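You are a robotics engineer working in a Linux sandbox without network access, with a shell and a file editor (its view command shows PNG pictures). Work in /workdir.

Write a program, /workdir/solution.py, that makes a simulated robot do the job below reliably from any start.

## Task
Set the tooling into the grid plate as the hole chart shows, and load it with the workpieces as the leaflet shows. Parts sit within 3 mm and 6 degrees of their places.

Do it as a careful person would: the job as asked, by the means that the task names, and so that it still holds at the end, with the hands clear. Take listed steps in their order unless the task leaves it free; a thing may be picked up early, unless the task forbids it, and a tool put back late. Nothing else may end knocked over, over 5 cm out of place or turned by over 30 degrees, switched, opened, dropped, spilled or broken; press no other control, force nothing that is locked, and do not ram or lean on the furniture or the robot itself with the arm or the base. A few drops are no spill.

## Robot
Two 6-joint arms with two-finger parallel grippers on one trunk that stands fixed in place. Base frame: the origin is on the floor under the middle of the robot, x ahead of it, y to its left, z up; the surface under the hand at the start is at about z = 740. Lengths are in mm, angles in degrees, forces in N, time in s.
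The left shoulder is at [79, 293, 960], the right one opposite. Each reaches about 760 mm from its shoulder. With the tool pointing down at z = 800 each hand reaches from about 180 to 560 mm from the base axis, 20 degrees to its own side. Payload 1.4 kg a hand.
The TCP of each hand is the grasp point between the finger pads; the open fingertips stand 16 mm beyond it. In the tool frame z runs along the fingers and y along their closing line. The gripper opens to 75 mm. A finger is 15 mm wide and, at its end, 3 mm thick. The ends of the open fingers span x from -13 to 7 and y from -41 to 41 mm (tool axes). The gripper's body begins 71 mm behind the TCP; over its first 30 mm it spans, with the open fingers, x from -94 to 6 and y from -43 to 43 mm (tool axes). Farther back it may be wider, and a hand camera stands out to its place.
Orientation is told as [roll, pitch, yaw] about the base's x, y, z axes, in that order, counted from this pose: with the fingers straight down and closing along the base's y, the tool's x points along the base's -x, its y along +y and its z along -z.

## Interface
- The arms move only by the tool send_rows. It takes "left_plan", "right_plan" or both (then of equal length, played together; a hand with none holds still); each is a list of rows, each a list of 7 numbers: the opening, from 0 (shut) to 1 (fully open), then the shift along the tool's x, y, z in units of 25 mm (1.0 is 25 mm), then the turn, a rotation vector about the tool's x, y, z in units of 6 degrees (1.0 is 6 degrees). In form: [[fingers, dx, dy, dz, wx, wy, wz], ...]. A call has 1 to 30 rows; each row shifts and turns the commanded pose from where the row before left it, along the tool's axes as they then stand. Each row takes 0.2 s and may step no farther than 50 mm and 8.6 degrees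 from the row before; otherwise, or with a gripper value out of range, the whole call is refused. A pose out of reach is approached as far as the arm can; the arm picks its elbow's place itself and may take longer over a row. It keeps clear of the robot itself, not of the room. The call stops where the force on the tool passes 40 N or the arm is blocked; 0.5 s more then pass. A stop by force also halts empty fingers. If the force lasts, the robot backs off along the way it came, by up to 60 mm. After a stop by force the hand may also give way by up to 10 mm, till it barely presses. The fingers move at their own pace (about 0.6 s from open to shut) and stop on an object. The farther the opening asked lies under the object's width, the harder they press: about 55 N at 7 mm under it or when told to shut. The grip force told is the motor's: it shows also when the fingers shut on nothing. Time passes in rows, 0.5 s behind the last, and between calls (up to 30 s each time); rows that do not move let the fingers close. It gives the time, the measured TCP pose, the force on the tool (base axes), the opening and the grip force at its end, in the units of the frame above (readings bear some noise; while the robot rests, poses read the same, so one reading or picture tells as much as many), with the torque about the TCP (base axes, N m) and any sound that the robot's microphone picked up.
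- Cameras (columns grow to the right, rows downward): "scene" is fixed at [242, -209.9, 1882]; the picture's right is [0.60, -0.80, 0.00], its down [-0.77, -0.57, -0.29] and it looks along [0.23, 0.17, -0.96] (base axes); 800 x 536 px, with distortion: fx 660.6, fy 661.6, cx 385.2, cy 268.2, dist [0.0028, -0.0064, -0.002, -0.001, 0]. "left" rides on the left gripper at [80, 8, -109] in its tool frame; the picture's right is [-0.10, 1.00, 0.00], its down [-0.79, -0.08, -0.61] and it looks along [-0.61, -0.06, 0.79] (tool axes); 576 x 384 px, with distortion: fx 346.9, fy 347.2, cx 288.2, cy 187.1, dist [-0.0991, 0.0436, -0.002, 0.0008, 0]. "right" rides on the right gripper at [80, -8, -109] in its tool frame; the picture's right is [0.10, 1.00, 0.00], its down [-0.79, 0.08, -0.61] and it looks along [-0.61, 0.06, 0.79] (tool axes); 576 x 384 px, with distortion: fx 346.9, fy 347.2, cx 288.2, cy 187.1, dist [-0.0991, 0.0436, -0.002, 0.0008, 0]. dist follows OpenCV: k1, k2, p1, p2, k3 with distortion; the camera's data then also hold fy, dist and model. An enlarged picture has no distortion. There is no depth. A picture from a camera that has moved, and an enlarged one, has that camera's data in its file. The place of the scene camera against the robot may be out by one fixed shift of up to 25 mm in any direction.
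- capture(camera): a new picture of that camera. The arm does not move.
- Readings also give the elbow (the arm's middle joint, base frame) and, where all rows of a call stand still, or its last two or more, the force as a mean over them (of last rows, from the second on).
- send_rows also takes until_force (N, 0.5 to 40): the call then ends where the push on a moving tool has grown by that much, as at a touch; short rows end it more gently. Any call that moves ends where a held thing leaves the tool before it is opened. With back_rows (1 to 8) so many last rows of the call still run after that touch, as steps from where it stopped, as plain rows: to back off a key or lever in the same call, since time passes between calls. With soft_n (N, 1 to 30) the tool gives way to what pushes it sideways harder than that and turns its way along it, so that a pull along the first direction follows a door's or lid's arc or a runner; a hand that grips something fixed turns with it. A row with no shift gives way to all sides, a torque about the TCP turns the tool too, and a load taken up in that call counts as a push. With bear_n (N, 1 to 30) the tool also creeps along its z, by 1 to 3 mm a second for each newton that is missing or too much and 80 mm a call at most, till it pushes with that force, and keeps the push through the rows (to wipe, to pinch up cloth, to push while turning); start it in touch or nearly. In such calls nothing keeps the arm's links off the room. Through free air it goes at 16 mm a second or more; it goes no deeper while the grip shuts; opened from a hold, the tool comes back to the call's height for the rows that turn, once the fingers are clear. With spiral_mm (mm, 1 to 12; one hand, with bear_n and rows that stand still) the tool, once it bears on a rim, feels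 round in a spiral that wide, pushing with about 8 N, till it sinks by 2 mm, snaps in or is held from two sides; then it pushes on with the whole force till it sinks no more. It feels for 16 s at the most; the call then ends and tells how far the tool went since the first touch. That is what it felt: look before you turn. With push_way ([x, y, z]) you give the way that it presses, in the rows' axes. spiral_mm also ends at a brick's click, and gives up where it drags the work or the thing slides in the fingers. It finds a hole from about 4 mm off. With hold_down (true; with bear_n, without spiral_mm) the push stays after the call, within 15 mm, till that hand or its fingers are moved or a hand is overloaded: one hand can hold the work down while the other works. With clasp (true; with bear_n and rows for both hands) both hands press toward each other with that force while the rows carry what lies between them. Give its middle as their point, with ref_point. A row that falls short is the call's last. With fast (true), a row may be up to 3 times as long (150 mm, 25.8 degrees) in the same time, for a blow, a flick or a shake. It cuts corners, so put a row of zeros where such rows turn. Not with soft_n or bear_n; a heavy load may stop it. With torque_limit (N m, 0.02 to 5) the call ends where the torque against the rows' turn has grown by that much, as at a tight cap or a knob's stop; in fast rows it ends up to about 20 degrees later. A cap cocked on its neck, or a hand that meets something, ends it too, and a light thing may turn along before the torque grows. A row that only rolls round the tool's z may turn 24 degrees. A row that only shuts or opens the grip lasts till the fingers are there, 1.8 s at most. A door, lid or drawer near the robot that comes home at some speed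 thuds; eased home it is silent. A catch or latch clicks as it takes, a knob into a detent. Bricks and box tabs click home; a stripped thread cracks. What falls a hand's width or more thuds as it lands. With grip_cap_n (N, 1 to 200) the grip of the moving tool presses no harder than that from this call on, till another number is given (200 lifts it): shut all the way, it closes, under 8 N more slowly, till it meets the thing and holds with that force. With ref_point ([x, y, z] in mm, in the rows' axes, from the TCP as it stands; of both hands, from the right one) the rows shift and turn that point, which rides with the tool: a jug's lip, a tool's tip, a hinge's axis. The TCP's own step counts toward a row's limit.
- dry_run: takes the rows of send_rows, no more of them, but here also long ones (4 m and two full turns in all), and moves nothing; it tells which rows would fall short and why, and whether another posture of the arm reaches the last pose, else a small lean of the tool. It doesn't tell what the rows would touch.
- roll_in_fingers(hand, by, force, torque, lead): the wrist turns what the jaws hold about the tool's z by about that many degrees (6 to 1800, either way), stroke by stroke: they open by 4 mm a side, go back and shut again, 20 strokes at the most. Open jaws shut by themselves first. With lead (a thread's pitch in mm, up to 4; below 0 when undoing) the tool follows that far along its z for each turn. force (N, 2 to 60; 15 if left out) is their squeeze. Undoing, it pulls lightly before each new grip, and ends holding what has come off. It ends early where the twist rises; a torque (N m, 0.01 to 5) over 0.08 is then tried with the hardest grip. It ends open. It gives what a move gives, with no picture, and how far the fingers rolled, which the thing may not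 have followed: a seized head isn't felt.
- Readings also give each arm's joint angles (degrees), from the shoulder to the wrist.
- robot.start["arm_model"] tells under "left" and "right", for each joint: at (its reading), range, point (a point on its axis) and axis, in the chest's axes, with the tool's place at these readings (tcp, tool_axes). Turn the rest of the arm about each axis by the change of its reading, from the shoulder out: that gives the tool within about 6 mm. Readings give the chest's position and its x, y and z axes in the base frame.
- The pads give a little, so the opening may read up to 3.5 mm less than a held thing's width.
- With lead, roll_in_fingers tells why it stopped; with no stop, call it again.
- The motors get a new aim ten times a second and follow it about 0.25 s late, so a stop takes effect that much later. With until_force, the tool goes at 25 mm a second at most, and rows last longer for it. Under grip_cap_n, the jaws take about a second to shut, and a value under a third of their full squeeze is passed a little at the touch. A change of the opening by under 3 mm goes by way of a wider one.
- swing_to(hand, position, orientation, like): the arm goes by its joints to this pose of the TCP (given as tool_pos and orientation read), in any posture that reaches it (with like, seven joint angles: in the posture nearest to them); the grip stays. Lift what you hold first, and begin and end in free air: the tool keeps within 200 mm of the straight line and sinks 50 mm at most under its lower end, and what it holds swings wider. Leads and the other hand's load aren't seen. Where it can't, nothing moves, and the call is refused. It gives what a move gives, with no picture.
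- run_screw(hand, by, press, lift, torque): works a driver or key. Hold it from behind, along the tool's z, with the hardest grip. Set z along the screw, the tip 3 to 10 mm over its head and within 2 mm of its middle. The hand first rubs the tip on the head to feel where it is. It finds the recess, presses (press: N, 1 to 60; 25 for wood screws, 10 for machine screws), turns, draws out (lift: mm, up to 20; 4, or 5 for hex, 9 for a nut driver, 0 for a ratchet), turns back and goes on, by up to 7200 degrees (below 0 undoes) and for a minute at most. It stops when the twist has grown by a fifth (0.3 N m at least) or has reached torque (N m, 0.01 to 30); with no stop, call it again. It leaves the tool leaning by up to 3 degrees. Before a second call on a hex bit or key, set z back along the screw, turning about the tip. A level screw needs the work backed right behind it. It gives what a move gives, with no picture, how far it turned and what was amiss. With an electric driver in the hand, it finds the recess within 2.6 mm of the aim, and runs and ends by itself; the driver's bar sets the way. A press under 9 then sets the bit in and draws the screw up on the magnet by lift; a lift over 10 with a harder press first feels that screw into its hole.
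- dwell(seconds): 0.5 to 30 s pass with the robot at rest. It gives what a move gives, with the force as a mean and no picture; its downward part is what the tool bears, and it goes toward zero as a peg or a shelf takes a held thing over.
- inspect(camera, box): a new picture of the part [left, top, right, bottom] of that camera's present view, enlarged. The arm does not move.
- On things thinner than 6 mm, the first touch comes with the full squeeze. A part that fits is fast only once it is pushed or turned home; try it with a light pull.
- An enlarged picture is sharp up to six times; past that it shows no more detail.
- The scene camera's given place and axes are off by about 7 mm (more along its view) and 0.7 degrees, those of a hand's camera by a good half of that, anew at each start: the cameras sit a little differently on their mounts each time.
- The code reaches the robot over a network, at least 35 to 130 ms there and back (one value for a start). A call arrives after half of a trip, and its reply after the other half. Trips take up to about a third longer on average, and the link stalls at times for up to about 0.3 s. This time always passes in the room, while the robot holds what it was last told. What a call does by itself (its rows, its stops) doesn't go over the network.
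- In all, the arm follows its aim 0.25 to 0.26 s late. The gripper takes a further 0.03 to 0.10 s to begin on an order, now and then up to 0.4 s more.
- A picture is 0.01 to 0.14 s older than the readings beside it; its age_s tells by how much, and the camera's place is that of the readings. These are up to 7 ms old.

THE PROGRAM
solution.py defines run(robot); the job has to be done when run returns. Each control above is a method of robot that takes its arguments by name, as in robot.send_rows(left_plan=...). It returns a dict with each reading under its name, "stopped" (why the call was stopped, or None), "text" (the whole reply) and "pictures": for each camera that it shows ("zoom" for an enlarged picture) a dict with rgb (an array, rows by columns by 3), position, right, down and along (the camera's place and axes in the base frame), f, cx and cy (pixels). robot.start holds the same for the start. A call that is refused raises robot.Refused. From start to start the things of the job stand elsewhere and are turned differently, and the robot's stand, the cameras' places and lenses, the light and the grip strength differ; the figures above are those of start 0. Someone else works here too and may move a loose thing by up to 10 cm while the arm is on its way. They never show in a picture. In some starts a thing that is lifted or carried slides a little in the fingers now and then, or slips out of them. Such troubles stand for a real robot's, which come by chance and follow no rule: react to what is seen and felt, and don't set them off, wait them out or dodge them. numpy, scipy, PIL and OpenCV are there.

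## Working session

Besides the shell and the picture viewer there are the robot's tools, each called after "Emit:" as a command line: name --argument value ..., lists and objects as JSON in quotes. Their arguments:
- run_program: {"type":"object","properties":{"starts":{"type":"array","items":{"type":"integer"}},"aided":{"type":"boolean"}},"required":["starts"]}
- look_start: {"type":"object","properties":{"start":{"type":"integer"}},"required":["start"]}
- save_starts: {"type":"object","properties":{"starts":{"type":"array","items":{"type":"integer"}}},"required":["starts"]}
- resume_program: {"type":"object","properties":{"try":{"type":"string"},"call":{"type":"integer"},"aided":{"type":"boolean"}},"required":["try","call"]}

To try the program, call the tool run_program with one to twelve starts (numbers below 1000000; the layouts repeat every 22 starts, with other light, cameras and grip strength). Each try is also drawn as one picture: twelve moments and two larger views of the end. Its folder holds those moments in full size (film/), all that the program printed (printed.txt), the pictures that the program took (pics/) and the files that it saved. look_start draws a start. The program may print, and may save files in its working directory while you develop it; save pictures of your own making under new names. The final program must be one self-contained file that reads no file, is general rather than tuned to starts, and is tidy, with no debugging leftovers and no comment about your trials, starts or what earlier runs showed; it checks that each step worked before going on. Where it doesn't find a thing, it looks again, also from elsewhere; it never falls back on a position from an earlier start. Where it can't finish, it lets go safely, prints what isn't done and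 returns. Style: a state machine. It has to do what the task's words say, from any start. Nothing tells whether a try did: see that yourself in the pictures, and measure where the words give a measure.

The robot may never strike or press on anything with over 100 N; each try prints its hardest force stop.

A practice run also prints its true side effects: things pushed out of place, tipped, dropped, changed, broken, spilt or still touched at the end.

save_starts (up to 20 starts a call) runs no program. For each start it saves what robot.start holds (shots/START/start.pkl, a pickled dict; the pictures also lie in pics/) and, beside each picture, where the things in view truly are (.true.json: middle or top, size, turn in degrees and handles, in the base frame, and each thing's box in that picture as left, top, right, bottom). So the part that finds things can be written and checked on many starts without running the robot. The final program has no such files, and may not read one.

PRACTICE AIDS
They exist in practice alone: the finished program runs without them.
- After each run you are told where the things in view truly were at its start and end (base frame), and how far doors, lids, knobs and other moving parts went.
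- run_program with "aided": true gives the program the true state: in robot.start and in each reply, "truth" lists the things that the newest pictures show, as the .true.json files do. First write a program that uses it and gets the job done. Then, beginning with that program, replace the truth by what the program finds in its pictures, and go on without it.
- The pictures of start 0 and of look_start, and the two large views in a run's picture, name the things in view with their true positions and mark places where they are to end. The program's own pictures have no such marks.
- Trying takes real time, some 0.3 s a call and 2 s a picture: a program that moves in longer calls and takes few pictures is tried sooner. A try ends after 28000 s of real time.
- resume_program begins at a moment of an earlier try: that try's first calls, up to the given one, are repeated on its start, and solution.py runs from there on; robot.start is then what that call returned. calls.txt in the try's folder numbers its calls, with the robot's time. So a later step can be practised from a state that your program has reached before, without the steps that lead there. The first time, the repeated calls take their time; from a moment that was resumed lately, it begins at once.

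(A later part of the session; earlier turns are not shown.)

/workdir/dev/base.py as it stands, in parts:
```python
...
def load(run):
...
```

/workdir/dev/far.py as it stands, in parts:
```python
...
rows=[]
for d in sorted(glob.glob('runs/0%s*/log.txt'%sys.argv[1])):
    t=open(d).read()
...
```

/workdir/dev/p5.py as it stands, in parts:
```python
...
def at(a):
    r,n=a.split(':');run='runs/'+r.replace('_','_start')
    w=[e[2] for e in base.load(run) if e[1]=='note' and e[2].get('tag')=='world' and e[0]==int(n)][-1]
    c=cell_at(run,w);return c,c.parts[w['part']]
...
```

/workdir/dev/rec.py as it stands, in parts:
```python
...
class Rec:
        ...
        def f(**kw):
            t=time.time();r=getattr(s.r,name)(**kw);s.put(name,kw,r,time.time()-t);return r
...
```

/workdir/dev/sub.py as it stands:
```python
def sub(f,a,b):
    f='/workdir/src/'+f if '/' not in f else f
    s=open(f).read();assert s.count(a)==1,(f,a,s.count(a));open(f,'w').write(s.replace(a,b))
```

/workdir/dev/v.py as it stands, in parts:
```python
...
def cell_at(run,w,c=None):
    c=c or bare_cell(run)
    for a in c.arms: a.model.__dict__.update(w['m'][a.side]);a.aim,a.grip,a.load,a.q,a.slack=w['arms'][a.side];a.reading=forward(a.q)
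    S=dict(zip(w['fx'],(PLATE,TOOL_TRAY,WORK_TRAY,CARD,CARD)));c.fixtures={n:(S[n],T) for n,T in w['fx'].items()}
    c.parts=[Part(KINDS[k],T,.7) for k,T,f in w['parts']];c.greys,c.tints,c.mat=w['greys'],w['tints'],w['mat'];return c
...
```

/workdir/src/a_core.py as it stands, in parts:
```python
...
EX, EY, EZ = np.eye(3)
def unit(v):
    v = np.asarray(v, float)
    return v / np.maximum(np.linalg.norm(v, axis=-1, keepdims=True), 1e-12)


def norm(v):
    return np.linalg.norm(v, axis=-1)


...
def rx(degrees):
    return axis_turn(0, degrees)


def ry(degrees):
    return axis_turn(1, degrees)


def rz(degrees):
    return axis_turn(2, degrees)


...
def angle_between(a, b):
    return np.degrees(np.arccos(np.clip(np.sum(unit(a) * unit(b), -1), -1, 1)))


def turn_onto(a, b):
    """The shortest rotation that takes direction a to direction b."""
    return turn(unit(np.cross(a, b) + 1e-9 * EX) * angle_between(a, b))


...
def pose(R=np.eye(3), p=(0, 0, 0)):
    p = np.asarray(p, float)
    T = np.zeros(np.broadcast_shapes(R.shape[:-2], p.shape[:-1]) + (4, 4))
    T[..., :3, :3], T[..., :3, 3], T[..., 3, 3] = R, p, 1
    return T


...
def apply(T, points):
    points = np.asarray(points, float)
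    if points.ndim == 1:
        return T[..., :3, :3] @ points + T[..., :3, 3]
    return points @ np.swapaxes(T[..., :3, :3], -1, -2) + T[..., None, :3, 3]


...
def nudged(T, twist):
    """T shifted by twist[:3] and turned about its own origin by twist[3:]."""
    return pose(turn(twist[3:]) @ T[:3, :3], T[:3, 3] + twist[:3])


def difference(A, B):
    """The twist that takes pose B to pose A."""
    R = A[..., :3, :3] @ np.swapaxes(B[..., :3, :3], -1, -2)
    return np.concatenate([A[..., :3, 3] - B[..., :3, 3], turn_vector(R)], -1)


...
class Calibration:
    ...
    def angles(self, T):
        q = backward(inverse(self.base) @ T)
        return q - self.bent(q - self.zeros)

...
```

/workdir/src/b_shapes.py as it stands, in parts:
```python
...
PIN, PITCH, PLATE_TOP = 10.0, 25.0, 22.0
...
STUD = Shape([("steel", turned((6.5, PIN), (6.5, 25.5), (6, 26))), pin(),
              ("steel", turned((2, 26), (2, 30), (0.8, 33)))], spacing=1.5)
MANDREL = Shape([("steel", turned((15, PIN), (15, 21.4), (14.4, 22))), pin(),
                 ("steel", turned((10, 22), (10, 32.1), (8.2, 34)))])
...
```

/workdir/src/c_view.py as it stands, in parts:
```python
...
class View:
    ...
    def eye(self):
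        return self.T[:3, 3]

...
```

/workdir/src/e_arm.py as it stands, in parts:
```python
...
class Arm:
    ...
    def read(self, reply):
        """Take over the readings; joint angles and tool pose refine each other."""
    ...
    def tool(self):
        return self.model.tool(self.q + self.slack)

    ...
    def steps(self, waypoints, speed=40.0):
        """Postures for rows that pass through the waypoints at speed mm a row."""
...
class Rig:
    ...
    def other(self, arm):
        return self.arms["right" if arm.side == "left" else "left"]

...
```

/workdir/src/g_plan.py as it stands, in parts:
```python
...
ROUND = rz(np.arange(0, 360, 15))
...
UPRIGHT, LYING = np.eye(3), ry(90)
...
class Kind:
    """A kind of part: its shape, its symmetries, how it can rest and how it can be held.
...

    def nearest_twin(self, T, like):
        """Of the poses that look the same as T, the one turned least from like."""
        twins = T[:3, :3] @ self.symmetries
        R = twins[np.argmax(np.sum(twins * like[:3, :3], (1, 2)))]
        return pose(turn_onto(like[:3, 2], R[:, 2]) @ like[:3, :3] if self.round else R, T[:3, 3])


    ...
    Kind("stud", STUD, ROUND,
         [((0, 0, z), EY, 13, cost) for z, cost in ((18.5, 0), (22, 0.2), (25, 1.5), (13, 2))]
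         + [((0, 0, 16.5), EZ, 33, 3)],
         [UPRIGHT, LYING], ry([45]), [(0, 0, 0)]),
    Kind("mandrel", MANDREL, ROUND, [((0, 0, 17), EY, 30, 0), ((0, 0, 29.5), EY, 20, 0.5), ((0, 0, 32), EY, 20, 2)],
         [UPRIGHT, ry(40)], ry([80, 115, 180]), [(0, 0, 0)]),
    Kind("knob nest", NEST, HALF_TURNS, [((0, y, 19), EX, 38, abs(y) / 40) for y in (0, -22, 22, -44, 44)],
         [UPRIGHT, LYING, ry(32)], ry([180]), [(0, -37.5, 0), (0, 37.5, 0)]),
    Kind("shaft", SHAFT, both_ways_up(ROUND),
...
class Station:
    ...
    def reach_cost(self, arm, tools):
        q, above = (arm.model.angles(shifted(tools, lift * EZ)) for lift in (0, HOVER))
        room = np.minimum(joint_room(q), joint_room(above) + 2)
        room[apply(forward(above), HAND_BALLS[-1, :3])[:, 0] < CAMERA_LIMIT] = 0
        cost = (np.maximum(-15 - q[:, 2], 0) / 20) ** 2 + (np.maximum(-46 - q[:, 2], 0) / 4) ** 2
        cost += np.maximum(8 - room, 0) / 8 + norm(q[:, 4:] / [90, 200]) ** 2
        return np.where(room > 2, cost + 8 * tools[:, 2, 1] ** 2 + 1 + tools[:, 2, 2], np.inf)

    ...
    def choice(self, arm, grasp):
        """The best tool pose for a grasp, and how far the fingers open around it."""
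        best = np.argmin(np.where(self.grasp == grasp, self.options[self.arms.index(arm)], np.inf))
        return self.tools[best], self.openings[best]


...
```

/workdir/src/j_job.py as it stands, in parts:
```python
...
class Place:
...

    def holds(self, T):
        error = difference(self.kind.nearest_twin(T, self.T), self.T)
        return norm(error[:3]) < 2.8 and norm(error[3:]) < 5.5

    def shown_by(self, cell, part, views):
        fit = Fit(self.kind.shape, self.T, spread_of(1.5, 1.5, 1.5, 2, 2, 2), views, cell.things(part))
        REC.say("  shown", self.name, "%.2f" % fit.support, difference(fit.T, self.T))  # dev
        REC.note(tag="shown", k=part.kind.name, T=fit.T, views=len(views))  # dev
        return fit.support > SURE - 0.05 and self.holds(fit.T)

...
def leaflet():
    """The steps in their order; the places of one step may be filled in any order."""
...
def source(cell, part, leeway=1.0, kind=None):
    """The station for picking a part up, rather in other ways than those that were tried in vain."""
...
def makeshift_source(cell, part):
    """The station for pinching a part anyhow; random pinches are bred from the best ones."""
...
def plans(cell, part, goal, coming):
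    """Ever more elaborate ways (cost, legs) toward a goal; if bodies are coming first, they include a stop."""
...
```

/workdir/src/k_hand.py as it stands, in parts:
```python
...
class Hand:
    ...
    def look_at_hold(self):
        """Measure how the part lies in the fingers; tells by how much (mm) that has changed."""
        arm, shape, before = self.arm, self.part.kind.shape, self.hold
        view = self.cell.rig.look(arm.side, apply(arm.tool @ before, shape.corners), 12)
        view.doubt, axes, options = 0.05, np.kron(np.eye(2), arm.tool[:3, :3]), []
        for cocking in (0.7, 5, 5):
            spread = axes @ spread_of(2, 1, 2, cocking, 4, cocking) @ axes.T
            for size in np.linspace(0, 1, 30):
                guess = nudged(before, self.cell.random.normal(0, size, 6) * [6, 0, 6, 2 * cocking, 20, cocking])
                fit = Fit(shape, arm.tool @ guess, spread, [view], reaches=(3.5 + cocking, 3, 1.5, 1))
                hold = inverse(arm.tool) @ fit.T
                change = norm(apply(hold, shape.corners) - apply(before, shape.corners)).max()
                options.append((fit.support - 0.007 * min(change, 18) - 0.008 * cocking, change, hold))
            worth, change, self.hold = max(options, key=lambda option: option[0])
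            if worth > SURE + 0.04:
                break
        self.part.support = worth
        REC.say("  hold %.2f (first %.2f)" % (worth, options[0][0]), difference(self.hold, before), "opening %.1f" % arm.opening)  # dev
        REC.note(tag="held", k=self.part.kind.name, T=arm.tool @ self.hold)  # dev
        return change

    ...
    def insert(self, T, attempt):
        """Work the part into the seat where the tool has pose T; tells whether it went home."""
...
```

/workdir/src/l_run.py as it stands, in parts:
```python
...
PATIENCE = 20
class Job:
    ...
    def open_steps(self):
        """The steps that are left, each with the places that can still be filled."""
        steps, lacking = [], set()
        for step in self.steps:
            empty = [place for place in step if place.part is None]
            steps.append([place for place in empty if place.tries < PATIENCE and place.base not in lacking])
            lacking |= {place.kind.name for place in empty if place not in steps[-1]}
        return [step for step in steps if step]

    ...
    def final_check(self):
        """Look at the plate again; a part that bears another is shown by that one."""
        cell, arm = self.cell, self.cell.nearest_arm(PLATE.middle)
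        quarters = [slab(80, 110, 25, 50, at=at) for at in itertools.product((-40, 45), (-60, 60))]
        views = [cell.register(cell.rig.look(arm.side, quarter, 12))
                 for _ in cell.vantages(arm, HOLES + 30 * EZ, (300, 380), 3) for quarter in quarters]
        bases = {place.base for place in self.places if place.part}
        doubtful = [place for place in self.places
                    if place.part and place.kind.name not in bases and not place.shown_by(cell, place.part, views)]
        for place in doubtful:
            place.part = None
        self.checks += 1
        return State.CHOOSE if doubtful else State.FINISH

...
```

```bash
cd /workdir && cat src/h_cell.py; cat dev/rec.py | head -70
```

```text
from g_plan import *  # dev
# ---------------------------------------------------- the table and looking at it

CLUTTER = Shape([("black", slab(3000, 3000, 0, 55))], spacing=500)
TRUNK = Shape([("black", slab(160, 160, 0, 700))], spacing=100)


def standing(shape, x=0.0, y=0.0, yaw=0.0):
    """A body whose own coordinates have their origin on the table at x, y."""
    return shape, pose(rz(yaw), [x, y, 0]) @ pose(p=shape.middle)


class Part:
    """A part of the job, where it was last seen."""

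    def __init__(self, kind, T, support):
        self.kind, self.T, self.support = kind, T, support
        self.failures, self.urgent, self.tried = 0, None, []

    @property
    def body(self):
        return self.kind.shape, self.T


class Cell:
    """What is known of the table, and the arms' travel and looks over it."""

    def __init__(self, robot):
        self.rig, self.random = Rig(robot), np.random.default_rng(0)
        self.arms = list(self.rig.arms.values())
        self.fixtures, self.parts, self.greys, self.tints = {}, [], {}, {}
        self.mat = slab(880, 1360, 0, 0)

    @property
    def trunk(self):
        left, right = (arm.model.base[:3, 3] * [1, 1, 0] for arm in self.arms)
        return pose(rz(heading(left - right) - 90), (left + right) / 2) @ pose(p=-self.arms[0].origin * EX)

    def things(self, without=None):
        return list(self.fixtures.values()) + [part.body for part in self.parts if part is not without]

    def ground(self, points):
        """Height of the table, the plate or a tray under each point."""
        heights = np.zeros(points.shape[:-1])
        for shape, T in list(self.fixtures.values())[:3]:
            over = (abs(apply(inverse(T), points)[..., :2]) < shape.half[:2]).all(-1)
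            heights = np.where(over, shape.pieces[0][:, 2].max() + T[2, 3], heights)
        return heights

    def robot_bodies(self):
        return [(shape, self.trunk @ T) for shape, T in (standing(PLATFORM, 40), standing(TRUNK))]

    def obstacles(self, without=None):
        return self.things(without) + self.robot_bodies()

    def go(self, arm, q, without=None, load=None, wary=False):
        """Travel to a posture; a wary arm keeps above anything that might lie about unseen."""
        waypoints = route(arm, q, [self.obstacles(without)] + wary * [[standing(CLUTTER)]], load)
        if waypoints is None:
            raise Stopped("there is no free way")
        arm.move(*waypoints, speed=25.0 if load else 40.0)

    def park(self, arm):
        if abs(arm.commanded - arm.parked).max() > 3:
            self.go(arm, arm.parked, wary=True)

    def take_post(self, arm, q):
        """Bring a hand's camera to rest in a posture; tells whether it got there."""
        self.park(self.rig.other(arm))
        arm.grip = FULL_OPENING
        try:
            self.go(arm, q, wary=True)
        except Stopped as stop:
            REC.say("post", stop, q)  # dev
            arm.anchor()
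            return False
        return True

    def posts(self, arm, tools, margin):
        """Of the tool poses, the postures that are within reach and clear, and their indices."""
        q = arm.model.angles(tools)
        chosen = np.flatnonzero((joint_room(q) > 2) & (q[:, 2] > -50) & (abs(q[:, 0]) < 75))
        room = clearance(arm, q[chosen], FULL_OPENING, self.obstacles() + [standing(CLUTTER)], margin)
        return q[chosen[room >= margin]], chosen[room >= margin]

    def views_for_plate(self):
        """Pictures that may show the plate: from the scene camera first, then from the hands."""
        for half, y in itertools.product((200, 140), (0, 150, -150, 280, -280)):
            yield self.rig.look("scene", slab(1.5 * half, 2 * half, 0, PLATE_TOP, at=(550, y)))
        for y, x in itertools.product((120, -120, 300, -300), range(440, 700, 40)):
            arm, target = self.arms[y < 0], np.array([x, y, PLATE_TOP])
            tools = looking_at(arm, target, heading(target - arm.model.base[:3, 3]), np.arange(65, 35, -5), 480)
            postures = self.posts(arm, tools[tools[:, 0, 3] < 440], 40)[0]
            if len(postures) and self.take_post(arm, postures[0]):
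                yield self.rig.look(arm.side)

    def find_plate(self):
        """Move the frame of reference onto the plate."""
        for view in self.views_for_plate():
            given = view.T
            if locate_by_lattice(view, trusted=False):
                middle, yaw = view.project(PLATE_TOP * EZ), heading((given @ inverse(view.T))[:3, 0])
                view.T = given
                self.rig.move_frame(inverse(pose(rz(yaw), view.at_height(middle, PLATE_TOP) * [1, 1, 0])))
                self.fixtures = {"plate": standing(PLATE), "tool tray": standing(TOOL_TRAY, 0, 272),
                                 "work tray": standing(WORK_TRAY, 0, -272),
                                 "chart": standing(CARD, 115, 230), "leaflet": standing(CARD, 115, -230)}
                return True
        return False

    def calibrate(self, arm, wanted=12):
        """Look at the plate from postures that differ as much as possible."""
        azimuth, elevation, distance, lift, roll = grid(range(-110, 111, 10), range(35, 76, 10),
                                                        (200, 260, 320, 400, 480), (5, 14), (-30, 0, 30))
        visited, greys = [], []
        while len(arm.model.samples) < wanted and len(visited) < 2 * wanted:
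            known = len(arm.model.samples)
            tools = looking_at(arm, PLATE_TOP * EZ, azimuth, elevation, distance, lift, roll)
            if known < 2:
                tools = tools[(distance >= 320) & (lift > 10) & (roll == 0)]
            q = self.posts(arm, tools, 45 if known < 4 else 25)[0]
            novelty = (norm((q[:, None] - visited) * [1.5, 1, 1, 1, 1, 0.7]).min(1) if visited
                       else -norm(q[:, 4:]))
            visited.append(q[np.argmax(novelty)])
            if self.take_post(arm, visited[-1]):
                view = self.rig.look(arm.side, HOLES, 50 if known < 4 else 20)
                measured = locate_by_lattice(view, trusted=known >= 4)
                if measured:
                    arm.model.learn(arm.q + arm.slack, *measured)
                    greys.append(plate_colour(view))
                    self.greys[arm.side] = np.median(greys, 0)
        REC.say("calibrated", len(arm.model.samples), len(visited))  # dev
        return len(arm.model.samples) >= wanted * 2 // 3

    def table_points(self, step):
        """Points of the table where a part could lie within reach."""
        low, high = self.mat.min(0), self.mat.max(0)
        x, y = grid(np.arange(low[0], 210, step), np.arange(low[1], high[1], step))
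        points = np.column_stack([x, y, 0 * x])
        reach = np.min([norm(points[:, :2] - arm.model.base[:2, 3]) for arm in self.arms], 0)
        return points[(apply(inverse(self.trunk), points)[:, 0] > 180) & (reach < 760)]

    def behind_card(self, point):
        cards = [self.fixtures[name][1] for name in ("chart", "leaflet")]
        ahead, aside, _ = (apply(inverse(np.array(cards)), point) + CARD.middle).T
        return ((ahead > -2) & (abs(aside) < CARD.half[1])).any()

    def survey(self, points):
        """Pictures that show each of the points from several sides."""
        options = []
        for arm in self.arms:
            bearing, reach, height, skew, elevation = grid(range(-70, 71, 14), (170, 260, 350, 440),
                                                           (290, 400), (-45, 0, 45), (55, 68, 81))
            bearing += self.random.uniform(-7, 7)
            eyes = (arm.model.base[:3, 3] * [1, 1, 0] + rz(bearing)[..., 0] * reach[:, None]
                    + height[:, None] * EZ)
            tools = looking_at(arm, eyes, bearing + skew, elevation, 0, 16)
            options += [(arm, q) for q in self.posts(arm, tools, 30)[0]]
        cameras = np.array([arm.model.tool(q) @ arm.model.mount for arm, q in options])
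        local, sight = apply(inverse(cameras), points), cameras[:, None, :3, 3] - points
        flat = local[..., :2] / np.maximum(local[..., 2:], 1)
        worth = (abs(flat[..., 0]) < 0.78) & (abs(flat[..., 1] + 0.31) < 0.19) & (unit(sight)[..., 2] > 0.66)
        worth = worth * np.minimum(420 / norm(sight), 1) ** 2
        worth /= worth.max(0) + 1e-9
        need, chosen = np.ones(len(points)), []
        while len(chosen) < 40 and (worth @ need).max() > 0.005 * len(points):
            best = np.argmax(worth @ need)
            chosen.append(options[best])
            need = np.maximum(need * (1 - 0.5 * worth[best]) - 0.1 * worth[best], 0)
            worth *= np.where(worth[best] > 0, np.minimum(angle_between(sight, sight[best]) / 25, 1), 1)
        views = []
        for arm, q in sorted(chosen, key=lambda option: (option[0].sign, option[0].sign * option[1][0])):
            if self.take_post(arm, q):
                views += [self.rig.inspect(arm.side, box) for box in ([0, 0, 0.52, 0.52], [0.48, 0, 1, 0.52])]
        return views

    def vantages(self, arm, points, distances, count, without=None):
        """Visit postures from which an arm sees the points from different sides."""
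        target, things = points.mean(0), self.things(without)
        skew, elevation, distance, roll = grid(range(-90, 91, 15), range(32, 83, 10), distances, (-30, 0, 30))
        azimuth = heading(target - arm.model.base[:3, 3]) + skew + self.random.uniform(-7, 7)
        tools = looking_at(arm, target, azimuth, elevation, distance, roll=roll)
        q, chosen = self.posts(arm, tools, 20)
        eyes = apply(tools[chosen], arm.model.mount[:3, 3])
        worth = np.array([1.01 - hidden_by(things, points, eye).mean() for eye in eyes]) ** 2 / distance[chosen]
        worth /= 1 + ((elevation[chosen] - 47) / 50) ** 2 + norm((q - arm.commanded) / 300) ** 2
        for _ in range(min(count + 2, len(q))):
            best = worth.argmax()
            worth *= np.minimum(angle_between(eyes - target, eyes[best] - target) / 50, 1)
            if count and self.take_post(arm, q[best]):
                count -= 1
                yield q[best]

    def close_views(self, arm, part):
        """Enlarged pictures of a part from two sides."""
        points = apply(part.T, part.kind.shape.skin[::4, :3])
        return [self.register(self.rig.look(arm.side, points, 16))
                for _ in self.vantages(arm, points, (170, 220, 290, 380), 2, part)]

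    def nearest_arm(self, point):
        return min(self.arms, key=lambda arm: norm(point - arm.model.base[:3, 3]))

    def register(self, view):
        """Correct the pose of a view by the plate's holes, if it shows enough of them."""
        shape, T = self.fixtures["plate"]
        if view.contains(view.project(HOLES)).sum() > 4:
            view.doubt = 0.02
            fit = Fit(shape, T, spread_of(1, 1, 1, 0.1, 0.1, 0.1), [view], self.things()[1:], (4, 2, 1))
            view.T, view.doubt = (T @ inverse(fit.T) @ view.T, 0.3) if fit.support > SURE else (view.T, 1.0)
        return view
import sys,pickle,time,traceback
np.set_printoptions(precision=2,suppress=True,linewidth=200)
class Rec:
    def __init__(s,robot):
        global REC;REC=s;s.tag='';s.txt=open('log.txt','w')
        s.r=robot;s.start=robot.start;s.Refused=robot.Refused;s.f=open('log.pkl','wb');s.n=0;s.truth=robot.start.get('truth');s.t=0;s.put('start',{},robot.start)
    def put(s,name,kw,r,dt=0):
        s.truth=r.get('truth',s.truth);s.t=r.get('time_s',s.t);s.last=r
        r=dict(r);r['pictures']={c:{k:v for k,v in p.items() if k!='rgb'} for c,p in r.get('pictures',{}).items()}
        pickle.dump((s.n,name,kw,r,dt),s.f);s.f.flush();s.n+=1
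    def note(s,**kw):
        pickle.dump((s.n-1,'note',kw,{},0),s.f);s.f.flush()
    def say(s,*a):
        print(*a,file=s.txt,flush=True)
    def state(s,job,st):
        import resource
        s.tag=st.name;s.say('%s call %d t=%.0f cpu=%.0f mem=%d'%(st.name,s.n-1,s.t,time.process_time(),resource.getrusage(0).ru_maxrss/1024),job.place.name if job.place else '')
        c=job.cell
        if st.name in('CHOOSE','PLAN','SEARCH','SURVEY'):
            s.note(tag='world',state=st.name,m={a.side:dict(a.model.__dict__) for a in c.arms},fx={n:T for n,(_,T) in c.fixtures.items()},parts=[(p.kind.name,p.T,p.failures) for p in c.parts],greys=c.greys,tints=c.tints,mat=c.mat,
              filled=[c.parts.index(p.part) if p.part else None for p in job.places],place=job.places.index(job.place) if job.place else None,part=c.parts.index(job.part) if job.part in c.parts else None,
              arms={a.side:(a.aim,a.grip,a.load,a.q,a.slack) for a in c.arms},scene=c.rig.scene_camera)
    def __getattr__(s,name):
        def f(**kw):
            t=time.time();r=getattr(s.r,name)(**kw);s.put(name,kw,r,time.time()-t);return r
        return f
```

```bash
cd /workdir && cat > /tmp/a.py <<'E'
import sys;sys.path.insert(0,'/workdir/dev')
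from v import *
np.set_printoptions(precision=1,suppress=True,linewidth=200)
for st in (118,119,124,125,126,127,129,130,131):
  run='runs/024_start%d'%st
  w=[e[2] for e in base.load(run) if e[1]=='note' and e[2].get('tag')=='world'][0]
  c=cell_at(run,w)
  for a in c.arms:
    m=a.model;Q=np.array([s[0] for s in m.samples])
    D=np.array([difference(cam,m.tool(q)@m.mount) for q,cam,W in m.samples])
    print(st,a.side[0],m.zeros,'q3 %.0f..%.0f'%(Q[:,2].min(),Q[:,2].max()),'q2 %.0f..%.0f'%(Q[:,1].min(),Q[:,1].max()),'rms',np.sqrt((D**2).mean(0))[:3],m.errors[18:21])
    if st==118 and a.side=='left':
        for q,d in zip(Q,D): print('   ',q.round(),d[:3],d[3:]*10)
E
python /tmp/a.py
```

```text
118 l [-0.   0.9 -0.3  5.   0.5  2.7] q3 -50..3 q2 11..63 rms [0.5 0.5 0.5] [2.5 1.5 0.5]
    [-40.  11.   3. -46.   0.   5.] [-0.5 -0.1  0.3] [-0.7 -1.   0.7]
    [-41.  44. -46. -25.  -0.   4.] [-0.8  0.5 -0.4] [ 1.   1.1 -0.1]
    [-19.  23.  -8. -47. -23. -77.] [ 0.5 -0.3 -0.3] [-0.1 -0.5  0.3]
    [-50.  25. -24. -33.   5.  67.] [-0.2 -0.1  0.6] [-0.8 -0.5 -0.4]
    [-31.  61. -47. -46. -26. -84.] [-1.2  1.3  1.3] [ 0.2 -1.   0.4]
    [-42.  50. -22. -67.   0. -40.] [0.4 0.5 0.1] [-0.3  0.5  0.4]
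    [-18.  35. -24. -23. -29. -16.] [ 0.2 -0.3 -0.6] [ 0.3  0.7 -0.6]
    [-36.  49. -23. -67.  -9.  35.] [-0.5 -0.2  0.4] [ 0.7 -0.2  0.1]
    [-50.  63. -50. -44.  26.  91.] [-0. -0. -0.] [ 0.7  0.  -0.2]
    [-59.  43. -29. -38.  30.  13.] [ 0.6 -0.1 -0.4] [ 0.5 -0.3  0.3]
    [-33.  30. -26. -31.   4. -58.] [ 0.5 -0.2 -0. ] [-0.4  0.2  0.1]
    [-50.  24.   3. -64.  11.  64.] [ 0.   0.1 -0.4] [-0.7  0.6 -0.6]
118 r [-0.   0.3  0.5  0.1 -1.1  2.9] q3 -40..32 q2 -9..56 rms [0.2 0.3 0.4] [-2.7 -0.8 -1.8]
119 l [ 0.1  1.3 -0.4 -5.1 -1.2 -1.7] q3 -52..5 q2 10..62 rms [0.5 1.1 1.8] [ 3.8 -4.8 -0.4]
119 r [ 0.1  0.6  0.6  2.7 -1.1  0.3] q3 -49..35 q2 -18..61 rms [0.4 0.5 0.7] [ 3.5  0.4 -3.9]
124 l [ 0.  -0.   0.5  0.  -0.6  0.2] q3 -47..29 q2 -9..61 rms [0.2 0.2 0.4] [ 4.   0.6 -6.5]
124 r [ 0.1  0.2  1.1 -1.  -3.1  4.3] q3 -47..16 q2 0..56 rms [0.1 0.3 0.4] [-6.2  0.7  9.9]
125 l [ 0.1  0.6 -0.2 -2.7 -2.2  1.3] q3 -49..8 q2 7..60 rms [0.3 0.2 0.2] [-2.3 -1.5  5. ]
125 r [ 0.   0.2 -0.2  4.4 -0.9  0.9] q3 -48..33 q2 -17..53 rms [0.5 0.4 0.5] [ 4.4 -2.1  1.9]
126 l [-0.  -0.  -0.2 -2.1 -1.7  2.9] q3 -39..38 q2 -14..42 rms [0.3 0.3 0.3] [ 5.7  5.8 -2.6]
126 r [ 0.   0.5  0.1  2.2 -2.8 -1.6] q3 -44..31 q2 -14..55 rms [0.3 0.4 0.4] [-5.4  4.2  4.9]
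127 l [ 0.   0.7  0.2 -2.2 -3.   2.2] q3 -49..10 q2 6..60 rms [0.3 0.3 0.3] [-4.9 -6.3  2.1]
127 r [-0.   0.9 -0.6 -3.2  0.9 -0.9] q3 -51..33 q2 -12..62 rms [0.5 0.4 0.2] [-0.4  4.4 -1.7]
129 l [-0.1 -0.   0.1 -1.4  2.   3. ] q3 -48..28 q2 -14..58 rms [0.2 0.2 0.2] [-0.1 -1.1  3.9]
129 r [ 0.1  0.9 -0.5  3.1 -2.2 -1.9] q3 -49..38 q2 -21..58 rms [0.3 0.4 0.5] [-2.7  2.3 -0. ]
130 l [-0.1  0.3  0.4 -0.   0.4  2.7] q3 -45..42 q2 -33..56 rms [0.3 0.4 0.3] [ 7.  0. -2.]
130 r [-0.1  0.7 -0.9 -4.1  0.6  3.8] q3 -49..1 q2 13..59 rms [0.2 0.4 0.3] [0.7 0.9 3.4]
131 l [ 0.   0.4 -0.3 -0.9 -1.3 -0.8] q3 -44..43 q2 -17..57 rms [0.3 0.4 0.4] [ 1.3  0.1 -0.9]
131 r [ 0.  -0.1  0.7 -1.4 -2.   0.9] q3 -45..16 q2 4..57 rms [0.2 0.3 0.3] [ 2.7 -1.3 -0.5]
```

```bash
cd /workdir && cat > dev/rad.py <<'E'
"""collect sight corrections with postures -> /tmp/rad.pkl"""
import sys,re;sys.path.insert(0,'/workdir/dev')
from v import *
rows=[]
for run in sorted(glob.glob('runs/02[014]_start*')):
  L=base.load(run);txt=open(run+'/log.txt').read()
  S=re.findall(r'  sight ([\d.]+) \[(.*?)\]',txt)
  c=None;k=0;ev=[];last=None;rep=None
  for i,e in enumerate(L):
    if e[1]=='inspect': last=e
    if 'left_joint angles' in e[3]: rep=e[3]
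    if e[1]=='note':
      n=e[2]
      if n.get('tag')=='world' and c is None: c=cell_at(run,n)
      if 'view' in n and n['tag'] in('PICK','PUT'):
        nx=L[i+1] if i+1<len(L) else None
        if nx and nx[1]=='note' and nx[2].get('tag')=='held': continue
        ev.append((e[0],n['tag'],last[2]['camera'],n['tool']))
  if len(ev)!=len(S): print(run,len(ev),len(S));continue
  for (n,tag,side,tool),(s,d) in zip(ev,S):
    a=c.rig.arms[side];q=a.model.angles(tool);d=-np.array(d.split(),float);r=a.model.base[:3,:3]@rz(q[0])
    if float(s)>.6: rows.append((run[5:].replace('start',''),side,n,tag,q,a.model.zeros,d@r))
pickle.dump(rows,open('/tmp/rad.pkl','wb'));print(len(rows))
E
python dev/rad.py; cat > /tmp/a.py <<'E'
import pickle,numpy as np
import cv2
R=pickle.load(open('/tmp/rad.pkl','rb'))
Q=np.array([r[4] for r in R]);Z=np.array([r[5] for r in R]);D=np.array([r[6] for r in R])
np.set_printoptions(precision=1,suppress=True,linewidth=200)
print('rows: q3 bins, cols: zero4 bins; mean radial shortfall (n)')
for lo,hi in((-65,-52),(-52,-47),(-47,-42),(-42,-35),(-35,-20),(-20,60)):
    print(lo,hi,' '.join('%5.1f±%.1f(%3d)'%(D[k,0].mean(),D[k,0].std(),k.sum()) if k.any() else ' '*14 for a,b in((-9,-3),(-3,-1),(-1,1),(1,3),(3,4.5),(4.5,9)) for k in[(Q[:,2]>lo)&(Q[:,2]<=hi)&(Z[:,3]>a)&(Z[:,3]<=b)]))
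seen=set()
for i in np.argsort(-abs(D[:,0]))[:60]:
    key=(R[i][0],R[i][1],R[i][2]//30)
    if key not in seen: seen.add(key);print(*R[i][:4],Q[i].round(),Z[i],D[i])
E
python /tmp/a.py
```

```text
1921
rows: q3 bins, cols: zero4 bins; mean radial shortfall (n)
-65 -52   2.4±1.6( 15)   0.8±0.0(  1)   0.5±0.5( 10)   2.5±0.4(  2)   6.6±1.3(  4)   6.6±1.1(  8)
-52 -47   0.4±2.7(  7)   1.1±0.2(  5)   0.2±0.9(  3)   0.2±0.9(  4)                  4.2±0.8( 13)
-47 -42  -0.0±0.7(  6)  -0.0±1.5( 11)  -0.3±0.3(  6)   0.5±1.7( 20)   2.8±0.7(  3)   2.1±0.9(  5)
-42 -35   1.0±1.1( 16)   0.3±0.3(  8)   0.1±0.8( 28)   1.0±0.8( 30)   0.3±0.5(  5)   1.2±0.2(  6)
-35 -20   0.6±0.7( 29)   0.3±0.8( 61)   0.4±0.8(106)   0.3±1.0( 76)   1.1±1.1( 41)   0.2±1.2( 17)
-20 60   0.8±0.9(136)   0.5±0.6(351)   0.3±0.6(458)   0.3±0.7(301)   0.8±1.3( 98)   0.2±0.7( 19)
024_118 left 251 PICK [-27.  81. -56. -84.   6.   2.] [-0.   0.9 -0.3  5.   0.5  2.7] [ 8.6  1.5 -0.1]
021_103 right 206 PICK [ 20.  76. -58. -71.   7.   4.] [ 0.1  0.4 -0.2  4.4 -0.8  0.7] [7.5 0.1 2. ]
021_103 right 258 PICK [ 20.  76. -58. -72.   7.   4.] [ 0.1  0.4 -0.2  4.4 -0.8  0.7] [7.3 0.4 2. ]
021_103 right 159 PICK [ 22.  76. -58. -71.  -5.  -6.] [ 0.1  0.4 -0.2  4.4 -0.8  0.7] [ 7.  -0.3  2.3]
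024_118 left 858 PICK [-26.  78. -55. -73.  -4.  -7.] [-0.   0.9 -0.3  5.   0.5  2.7] [ 7.  -2.2 -2.6]
024_118 left 900 PICK [-21.  78. -52. -78. -19.   0.] [-0.   0.9 -0.3  5.   0.5  2.7] [ 5.6 -2.  -0.9]
024_118 left 898 PICK [-21.  78. -51. -78. -19.   0.] [-0.   0.9 -0.3  5.   0.5  2.7] [ 5.4 -1.9 -0.7]
021_103 right 310 PICK [ 22.  75. -55. -73.  -5.  -7.] [ 0.1  0.4 -0.2  4.4 -0.8  0.7] [ 4.4 -0.7 -1.2]
021_104 right 652 PICK [  36.   21.   44. -103.   -2.   -5.] [ 0.   0.3  0.   2.2 -2.8 -2. ] [ 3.7  0.7 -0.9]
024_125 right 553 PICK [ -29.   44.   -3.  -45.    1. -105.] [ 0.   0.2 -0.2  4.4 -0.9  0.9] [-3.7 -1.9 -2. ]
024_127 right 630 PUT [ 18.  76. -59. -28.  50.  64.] [-0.   0.9 -0.6 -3.2  0.9 -0.9] [3.6 1.  0.5]
020_83 right 815 PUT [  15.   76.  -54.  -23.   36. -108.] [-0.   0.7 -0.5 -3.2  0.9 -0.2] [ 3.6 -0.6  0.8]
024_126 right 681 PICK [ -3.  67. -44. -16.  47. 102.] [ 0.   0.5  0.1  2.2 -2.8 -1.6] [-3.6  3.2  1.2]
020_77 left 439 PICK [-17.  74. -54. -60. -20. -20.] [ 0.   0.1 -0.6 -3.7 -0.   0.9] [ 3.4 -0.9  1.1]
024_125 right 359 PICK [ 21.  75. -46. -84.   5.   2.] [ 0.   0.2 -0.2  4.4 -0.9  0.9] [3.3 1.3 0.4]
024_127 right 628 PUT [ 18.  75. -58. -28.  50.  64.] [-0.   0.9 -0.6 -3.2  0.9 -0.9] [3.3 1.  0.3]
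021_103 right 778 PICK [-12.  16.  48. -97.   5.   7.] [ 0.1  0.4 -0.2  4.4 -0.8  0.7] [ 3.3  2.3 -1.1]
024_125 right 685 PUT [ 14.  32.  19. -90.   7.  14.] [ 0.   0.2 -0.2  4.4 -0.9  0.9] [ 3.2  0.5 -0.4]
021_103 right 780 PICK [-12.  16.  48. -97.   5.   7.] [ 0.1  0.4 -0.2  4.4 -0.8  0.7] [ 3.2  2.5 -1.2]
024_119 left 173 PICK [-21.  83. -51. -86.  -8. -53.] [ 0.1  1.3 -0.4 -5.1 -1.2 -1.7] [ 3.1 -1.9 -0.6]
021_97 right 573 PUT [ 20.  68. -44. -58.  36.  65.] [ 0.   0.6  0.7  2.8 -0.9  0.5] [ 2.9 -0.2  2.4]
021_97 right 865 PICK [-20.  75. -56. -68.  22.  20.] [ 0.   0.6  0.7  2.8 -0.9  0.5] [ 2.9 -2.9  2.3]
024_127 right 504 PICK [  7.  80. -51. -72.  13.  92.] [-0.   0.9 -0.6 -3.2  0.9 -0.9] [-2.8 -2.6  1.3]
021_96 right 579 PICK [ 57.  37.   8. -45.   2.  29.] [ 0.1  0.4  0.3  0.3 -1.1  3.1] [ 2.8 -0.5 -0.6]
```

```bash
cd /workdir && cat > /tmp/a.py <<'E'
import sys;sys.path.insert(0,'/workdir/dev')
from p5 import *
for a in ('024_118:239','024_118:479','021_103:156'):
  try: c,p=at(a)
  except Exception as e: print(a,e);continue
  print(a,p.T[:3,3])
  for slant in (0,12,20,28,36):
   for z in (18.5,22):
    w=13*np.cos(np.radians(slant))+11*np.sin(np.radians(slant))
    k=Kind("stud",STUD,ROUND,[((0,0,z),rx(s)@EY,w,0) for s in {slant,-slant}],[UPRIGHT],[],[(0,0,0)])
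    S=source(c,p,1.0,k);out=''
    for i,arm in enumerate(c.arms):
      if np.isfinite(S.costs[i]).any():
        g=S.costs[i].argmin();T,op=S.choice(arm,g);out+=' | %s %.1f hold %.1f q%s'%(arm.side[0],S.costs[i,g],k.costs[g],arm.model.angles(T).round().astype(int)[2:])
    print('  ',slant,z,out)
  S=makeshift_source(c,p);i,g=np.unravel_index(S.costs.argmin(),S.costs.shape);T,op=S.choice(c.arms[i],g)
  print('  makeshift %.1f hold %.1f'%(S.costs.min(),S.kind.costs[g]),c.arms[i].model.angles(T).round(),'phi %.0f'%np.degrees(np.arcsin(T[2,1])),apply(T,[6.8,0,16]))
E
python /tmp/a.py; cat src/f_space.py | sed -n 1,62p
```

```text
024_118:239 [123.9 131.5  16.5]
   0 18.5  | l 15.2 hold 0.9 q[-58 -80   6   2]
   0 22  | l 15.0 hold 0.9 q[-58 -79   6   2]
   12 18.5  | l 8.5 hold 0.9 q[-52 -85   2 -16]
   12 22  | l 7.2 hold 0.9 q[-52 -84   2 -16]
   20 18.5  | l 5.7 hold 0.9 q[-48 -86  -5 -32]
   20 22  | l 4.6 hold 0.9 q[-43 -91   4  26]
   28 18.5  | l 5.2 hold 0.9 q[-41 -92 -13 -48] | r 12.0 hold 0.9 q[-52 -83   7  37]
   28 22  | l 5.2 hold 0.9 q[-41 -92  11  41] | r 9.0 hold 0.9 q[-50 -84 -20 -52]
   36 18.5  | l 6.4 hold 0.9 q[-36 -98   3  46] | r 8.6 hold 0.9 q[-48 -87  -1  41]
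   36 22  | l 6.1 hold 0.9 q[ -32 -102   -8  -52] | r 8.2 hold 0.9 q[-43 -93   2  42]
  makeshift 7.0 hold 3.5 [-25.  76. -47. -87.  -2.  -4.] phi 0 [122.7 132.2  18. ]
024_118:479 [134.9  48.4  16.5]
   0 18.5  | r 12.3 hold 0.9 q[-56 -73   5   1]
   0 22  | r 5.6 hold 0.9 q[-49 -80   6   0]
   12 18.5  | r 9.5 hold 0.9 q[-53 -75   8  19]
   12 22  | r 6.7 hold 0.9 q[-45 -83  10  19]
   20 18.5  | r 5.2 hold 0.9 q[-45 -83   2  23]
   20 22  | r 4.6 hold 0.9 q[-45 -82   2  23]
   28 18.5  | r 6.2 hold 0.9 q[-47 -82  -6  28]
   28 22  | r 5.0 hold 0.9 q[-40 -89  -4  28]
   36 18.5  | r 8.6 hold 0.9 q[-42 -85  -3  43]
   36 22  | r 6.4 hold 0.9 q[-37 -90   0  43]
  makeshift 6.8 hold 2.9 [ 18.  76. -48. -80.   2.  -1.] phi -1 [134.4  48.2  17.3]
021_103:156 list index out of range
from d_fit import *  # dev
from e_arm import *  # dev
# ------------------------------------------------------------------- free space


def hand_balls():
    """Balls that fill a hand, as rows of x, y, z, radius and the finger's side (or 0)."""
    balls, levels = [], [-54, -30, -11, 16]
    for z in (14.6, 11, 7, 2, -4, -11, -19, -28, -38, -50):
        radius, back = np.interp(z, levels, [12.5, 7.5, 3.8, 1.4]), np.interp(z, levels, [-94, -48, -29.5, -5])
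        count = 1 + int(np.ceil((6.8 - back - 2 * radius) / (5 + radius)))
        balls += [[x, side * radius, z, radius, side] for side in (-1, 1)
                  for x in np.linspace(back + 1.2 * radius, 6.8 - radius, count)]
    balls += [[x, y, -77, 15, 0] for x in (-82, -57, -31, -6) for y in (-30, 0, 30)]
    balls += [[-44, 0, z, 32, 0] for z in (-105, -140, -172)]
    balls += [[x, 0, -122, 9, 0] for x in (5, 25, 45, 65)]
    balls = np.array(balls + [[-85, 0, -95, 16, 0], [87, -8, -118, 11, 0], [87, 8, -118, 11, 0]], float)
    balls[:, 3] += 0.03 * norm(balls[:, :3] - 14 * EZ)
    return balls


HAND_BALLS = hand_balls()
FINGERTIPS = HAND_BALLS[HAND_BALLS[:, 2] > -25]


def placed_balls(T, points, radius):
    points = apply(T, points)
    return np.concatenate([points, np.broadcast_to(radius, points.shape[:-1])[..., None]], -1)


def hand_at(tool, opening, balls=HAND_BALLS):
    return placed_balls(tool, balls[:, :3] + balls[:, 4:] * opening / 2 * EY, balls[:, 3])


def links_at(arm, q):
    """Balls around the arm's links, from the wrist to the shoulder."""
    _, p, axes = chain(q + arm.model.zeros)
    shoulder, elbow, wrist, hand = (p[..., k, :] for k in range(1, 5))
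    points = [hand + 62 * axes[..., 4, :], wrist + 35 * axes[..., 4, :], *np.linspace(wrist, elbow, 6),
              *np.linspace(elbow, shoulder, 6)[1:-1]]
    return placed_balls(arm.model.base, np.stack(points, -2), np.repeat([46, 55], [4, 8]))


def gaps_to(bodies, balls, cap, table=True):
    """Each ball's distance, up to cap, from the table and from the (shape, pose) bodies."""
    flat = np.ascontiguousarray(balls.reshape(-1, 4).T, np.float32)
    low, high = flat[:3] - flat[3], flat[:2] + flat[3]
    gaps = np.minimum(low[2], cap) if table else np.full_like(low[2], cap)
    for shape, T in bodies:
        corners = apply(T, shape.corners)
        first, last = (corners.min(0) - cap).tolist(), (corners.max(0) + cap).tolist()
        near = np.flatnonzero((low[2] < last[2]) & (low[0] < last[0]) & (low[1] < last[1])
                              & (high[0] > first[0]) & (high[1] > first[1]))
        if len(near):
            local = (flat[:3, near].T - T[:3, 3]) @ T[:3, :3]
            gaps[near] = np.minimum(gaps[near], shape.distances(local).min(1) - flat[3, near])
    return gaps.reshape(balls.shape[:-1])


def gap_between(balls, others):
    """The least distance between two sets of balls."""
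    a, b = balls[..., :3], np.swapaxes(others[..., :3], -1, -2)
```

```bash
cd /workdir && cat > /tmp/e.py <<'E'
import sys;sys.path.insert(0,'/workdir/dev')
from sub import sub
sub('src/g_plan.py','''((18.5, 0), (22, 0.2), (25, 1.5), (13, 2))]
         + [((0, 0, 16.5), EZ, 33, 3)],''','''((18.5, 0), (22, 0.2), (13, 2))]
         + [((0, 0, 19), rx(slant) @ EY, 18, 1.5) for slant in (-28, -18, 18, 28)] + [((0, 0, 16.5), EZ, 33, 3)],''')
sub('src/g_plan.py','''    Kind("mandrel", MANDREL, ROUND, [((0, 0, 17), EY, 30, 0), ((0, 0, 29.5), EY, 20, 0.5), ((0, 0, 32), EY, 20, 2)],
         [UPRIGHT, ry(40)], ry([80, 115, 180]), [(0, 0, 0)]),''','''    Kind("mandrel", MANDREL, ROUND,
         [((0, 0, 17), EY, 30, 0), ((0, 0, 29.5), EY, 20, 0.5), ((0, 0, 32), EY, 20, 3)]
         + [((0, 0, 17), rx(slant) @ EY, 32, 2) for slant in (-22, 22)],
         [UPRIGHT, ry(40), ry(115)], ry([80, 180]), [(0, 0, 0)]),''')
sub('src/g_plan.py','np.maximum(-46 - q[:, 2], 0) / 4','np.maximum(-44 - q[:, 2], 0) / 4')
sub('src/g_plan.py','''    def nearest_twin(self''','''    def squeezed(self, hold):
        """A hold after the pads have turned the part square to them."""
        closing = hold[1, :3]
        normal = max(closing * ([[1, 1, 0], [0, 0, 1]] if self.round else np.eye(3)), key=norm)
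        return hold @ pose(turn_onto(unit(normal), closing))

    def nearest_twin(self''')
sub('src/k_hand.py','''        for cocking in (0.7, 5, 5):
''','''        for cocking, likely in ((0.7, squeezed), (5, before), (5, squeezed), (5, before)):
''')
sub('src/k_hand.py','guess = nudged(before, self','guess = nudged(likely, self')
E
python /tmp/e.py; grep -n "def turn_onto" -A12 src/a_core.py; grep -n "def look_at_hold" -A22 src/k_hand.py
```

```text
70:def turn_onto(a, b):
71-    """The shortest rotation that takes direction a to direction b."""
72-    return turn(unit(np.cross(a, b) + 1e-9 * EX) * angle_between(a, b))
73-
74-
75-def heading(v):
76-    return np.degrees(np.arctan2(v[..., 1], v[..., 0]))
77-
78-
79-def pose(R=np.eye(3), p=(0, 0, 0)):
80-    p = np.asarray(p, float)
81-    T = np.zeros(np.broadcast_shapes(R.shape[:-2], p.shape[:-1]) + (4, 4))
82-    T[..., :3, :3], T[..., :3, 3], T[..., 3, 3] = R, p, 1
169:    def look_at_hold(self):
170-        """Measure how the part lies in the fingers; tells by how much (mm) that has changed."""
171-        arm, shape, before = self.arm, self.part.kind.shape, self.hold
172-        view = self.cell.rig.look(arm.side, apply(arm.tool @ before, shape.corners), 12)
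173-        view.doubt, axes, options = 0.05, np.kron(np.eye(2), arm.tool[:3, :3]), []
174-        for cocking, likely in ((0.7, squeezed), (5, before), (5, squeezed), (5, before)):
175-            spread = axes @ spread_of(2, 1, 2, cocking, 4, cocking) @ axes.T
176-            for size in np.linspace(0, 1, 30):
177-                guess = nudged(likely, self.cell.random.normal(0, size, 6) * [6, 0, 6, 2 * cocking, 20, cocking])
178-                fit = Fit(shape, arm.tool @ guess, spread, [view], reaches=(3.5 + cocking, 3, 1.5, 1))
179-                hold = inverse(arm.tool) @ fit.T
180-                change = norm(apply(hold, shape.corners) - apply(before, shape.corners)).max()
181-                options.append((fit.support - 0.007 * min(change, 18) - 0.008 * cocking, change, hold))
182-            worth, change, self.hold = max(options, key=lambda option: option[0])
183-            if worth > SURE + 0.04:
184-                break
185-        self.part.support = worth
186-        REC.say("  hold %.2f (first %.2f)" % (worth, options[0][0]), difference(self.hold, before), "opening %.1f" % arm.opening)  # dev
187-        REC.note(tag="held", k=self.part.kind.name, T=arm.tool @ self.hold)  # dev
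188-        return change
189-
190-    def approaches(self, T):
191-        """The ways into the seat that leave room: (leading point, tool pose at the rim, run-up)."""
```

```bash
cd /workdir && cat > /tmp/e.py <<'E'
import sys;sys.path.insert(0,'/workdir/dev')
from sub import sub
sub('src/k_hand.py','''        for cocking, likely in ((0.7, squeezed), (5, before), (5, squeezed), (5, before)):
''','''        for cocking in (0.7, 5, 5):
''')
sub('src/k_hand.py','for size in np.linspace(0, 1, 30):\n                guess = nudged(likely','for size, likely in zip(np.linspace(0, 1, 36), 18 * [before, self.part.kind.squeezed(before)]):\n                guess = nudged(likely')
sub('src/j_job.py','''    def holds(self, T):''','''    def bears(self, other):
        return other.base == self.kind.name and norm((other.T - self.T)[:2, 3]) < 2 * PITCH

    def holds(self, T):''')
sub('src/l_run.py','''        steps, lacking = [], set()
        for step in self.steps:
            empty = [place for place in step if place.part is None]
            steps.append([place for place in empty if place.tries < PATIENCE and place.base not in lacking])
            lacking |= {place.kind.name for place in empty if place not in steps[-1]}
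''','''        steps, given_up = [], []
        for step in self.steps:
            empty = [place for place in step if place.part is None]
            given_up += [place for place in empty
                         if place.tries >= PATIENCE or any(base.bears(place) for base in given_up)]
            steps.append([place for place in empty if place not in given_up])
''')
sub('src/l_run.py','''        bases = {place.base for place in self.places if place.part}
        doubtful = [place for place in self.places
                    if place.part and place.kind.name not in bases and not place.shown_by(cell, place.part, views)]
''','''        filled = [place for place in self.places if place.part]
        doubtful = [place for place in filled
                    if not any(map(place.bears, filled)) and not place.shown_by(cell, place.part, views)]
''')
E
python /tmp/e.py; cat > dev/p6.py <<'E'
"""p6.py run_start:call place : full plans at a logged moment"""
import sys;sys.path.insert(0,'/workdir/dev')
from p5 import *
def show(c,p,goal,n=2):
    t=time.time()
    for cost,legs in itertools.islice(plans(c,p,goal,[]),n):
        print('  %.1f'%cost,[(a.side[0],'w%.0f'%s0.kind.widths[g],a.model.angles(s0.choice(a,g)[0]).round().astype(int)[2:].tolist(),s1 and (s1.T[:3,3].round().tolist(),round(angle_between(s1.T[:3,2],EZ)))) for a,g,s0,s1 in legs],'%.0fs'%(time.time()-t))
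if __name__=='__main__':
  for a in sys.argv[1:]:
    a,name=a.split('/');c,p=at(a);print(a,p.kind.name,p.T[:3,3])
    show(c,p,[x for s in leaflet() for x in s if name in x.name][0].T)
E
python dev/p6.py 024_118:239/A3 024_118:479/A2 024_119:461/F5 024_119:487/F5 024_124:423/J6
```

```text
024_118:239 stud [123.9 131.5  16.5]
  12.4 [('l', 'w18', [-45, -89, 6, 24], ([-25.0, 100.0, 28.0], 0))] 1s
  12.4 [('l', 'w18', [-45, -89, 6, 24], ([-25.0, 100.0, 28.0], 0))] 40s
024_118:479 stud [134.9  48.4  16.5]
  8.3 [('r', 'w13', [-49, -80, 6, 0], ([-50.0, 100.0, 28.0], 0))] 1s
  8.3 [('r', 'w13', [-49, -80, 6, 0], ([-50.0, 100.0, 28.0], 0))] 42s
024_119:461 mandrel [192.9 449.1  17. ]
  inf [] 0s
  inf [] 0s
024_119:487 mandrel [-204.7  109.7   17. ]
  inf [] 1s
  23.2 [('l', 'w30', [48, -132, -8, -5], ([-305.0, 90.0, 16.0], 115)), ('r', 'w30', [-17, -28, -15, 41], ([-205.0, 10.0, 15.0], 40)), ('r', 'w30', [-8, -42, 1, 6], ([25.0, -25.0, 29.0], 0))] 105s
024_124:423 mandrel [151.7 -87.3  17. ]
  inf [] 0s
  25.9 [('r', 'w20', [-54, -83, 14, 3], ([-75.0, 0.0, 29.0], 0)), ('r', 'w20', [-4, -80, 10, 4], ([50.0, -100.0, 29.0], 0))] 42s
```

```bash
cd /workdir && cat > /tmp/a.py <<'E'
import sys;sys.path.insert(0,'/workdir/dev')
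from p5 import *
for a in ('024_124:423',):
  c,p=at(a)
  print(a,p.T[:3,3])
  for slant,y,z,w in ((0,0,32,20),(0,0,29.5,20),(22,0,17,32),(22,-2,22,32),(30,0,18,33),(30,-3,23,33),(36,-3,24,34),(20,0,31,22)):
    k=Kind("m",MANDREL,ROUND,[((0,y*np.sign(s),z),rx(s)@EY,w,0) for s in {slant,-slant}],[UPRIGHT],[],[(0,0,0)])
    S=source(c,p,1.0,k);out=''
    for i,arm in enumerate(c.arms):
      if np.isfinite(S.costs[i]).any():
        g=S.costs[i].argmin();T,op=S.choice(arm,g);out+=' | %s %.1f hold %.1f q%s'%(arm.side[0],S.costs[i,g],k.costs[g],arm.model.angles(T).round().astype(int)[2:])
    print('  ',slant,y,z,out)
E
python /tmp/a.py
```

```text
024_124:423 [151.7 -87.3  17. ]
   0 0 32  | r 11.4 hold 0.9 q[-54 -83  14   3]
   0 0 29.5  | r 12.1 hold 0.9 q[-54 -83  14   3]
   22 0 17  | r 14.6 hold 0.9 q[-55 -81  10  28]
   22 -2 22  | r 8.0 hold 0.9 q[-47 -88  12  28]
   30 0 18  | r 20.9 hold 0.9 q[-58 -77  -2 -47]
   30 -3 23  | r 6.0 hold 0.9 q[-45 -89  20  43]
   36 -3 24  | r 6.5 hold 0.9 q[-42 -92   0 -51]
   20 0 31 
```

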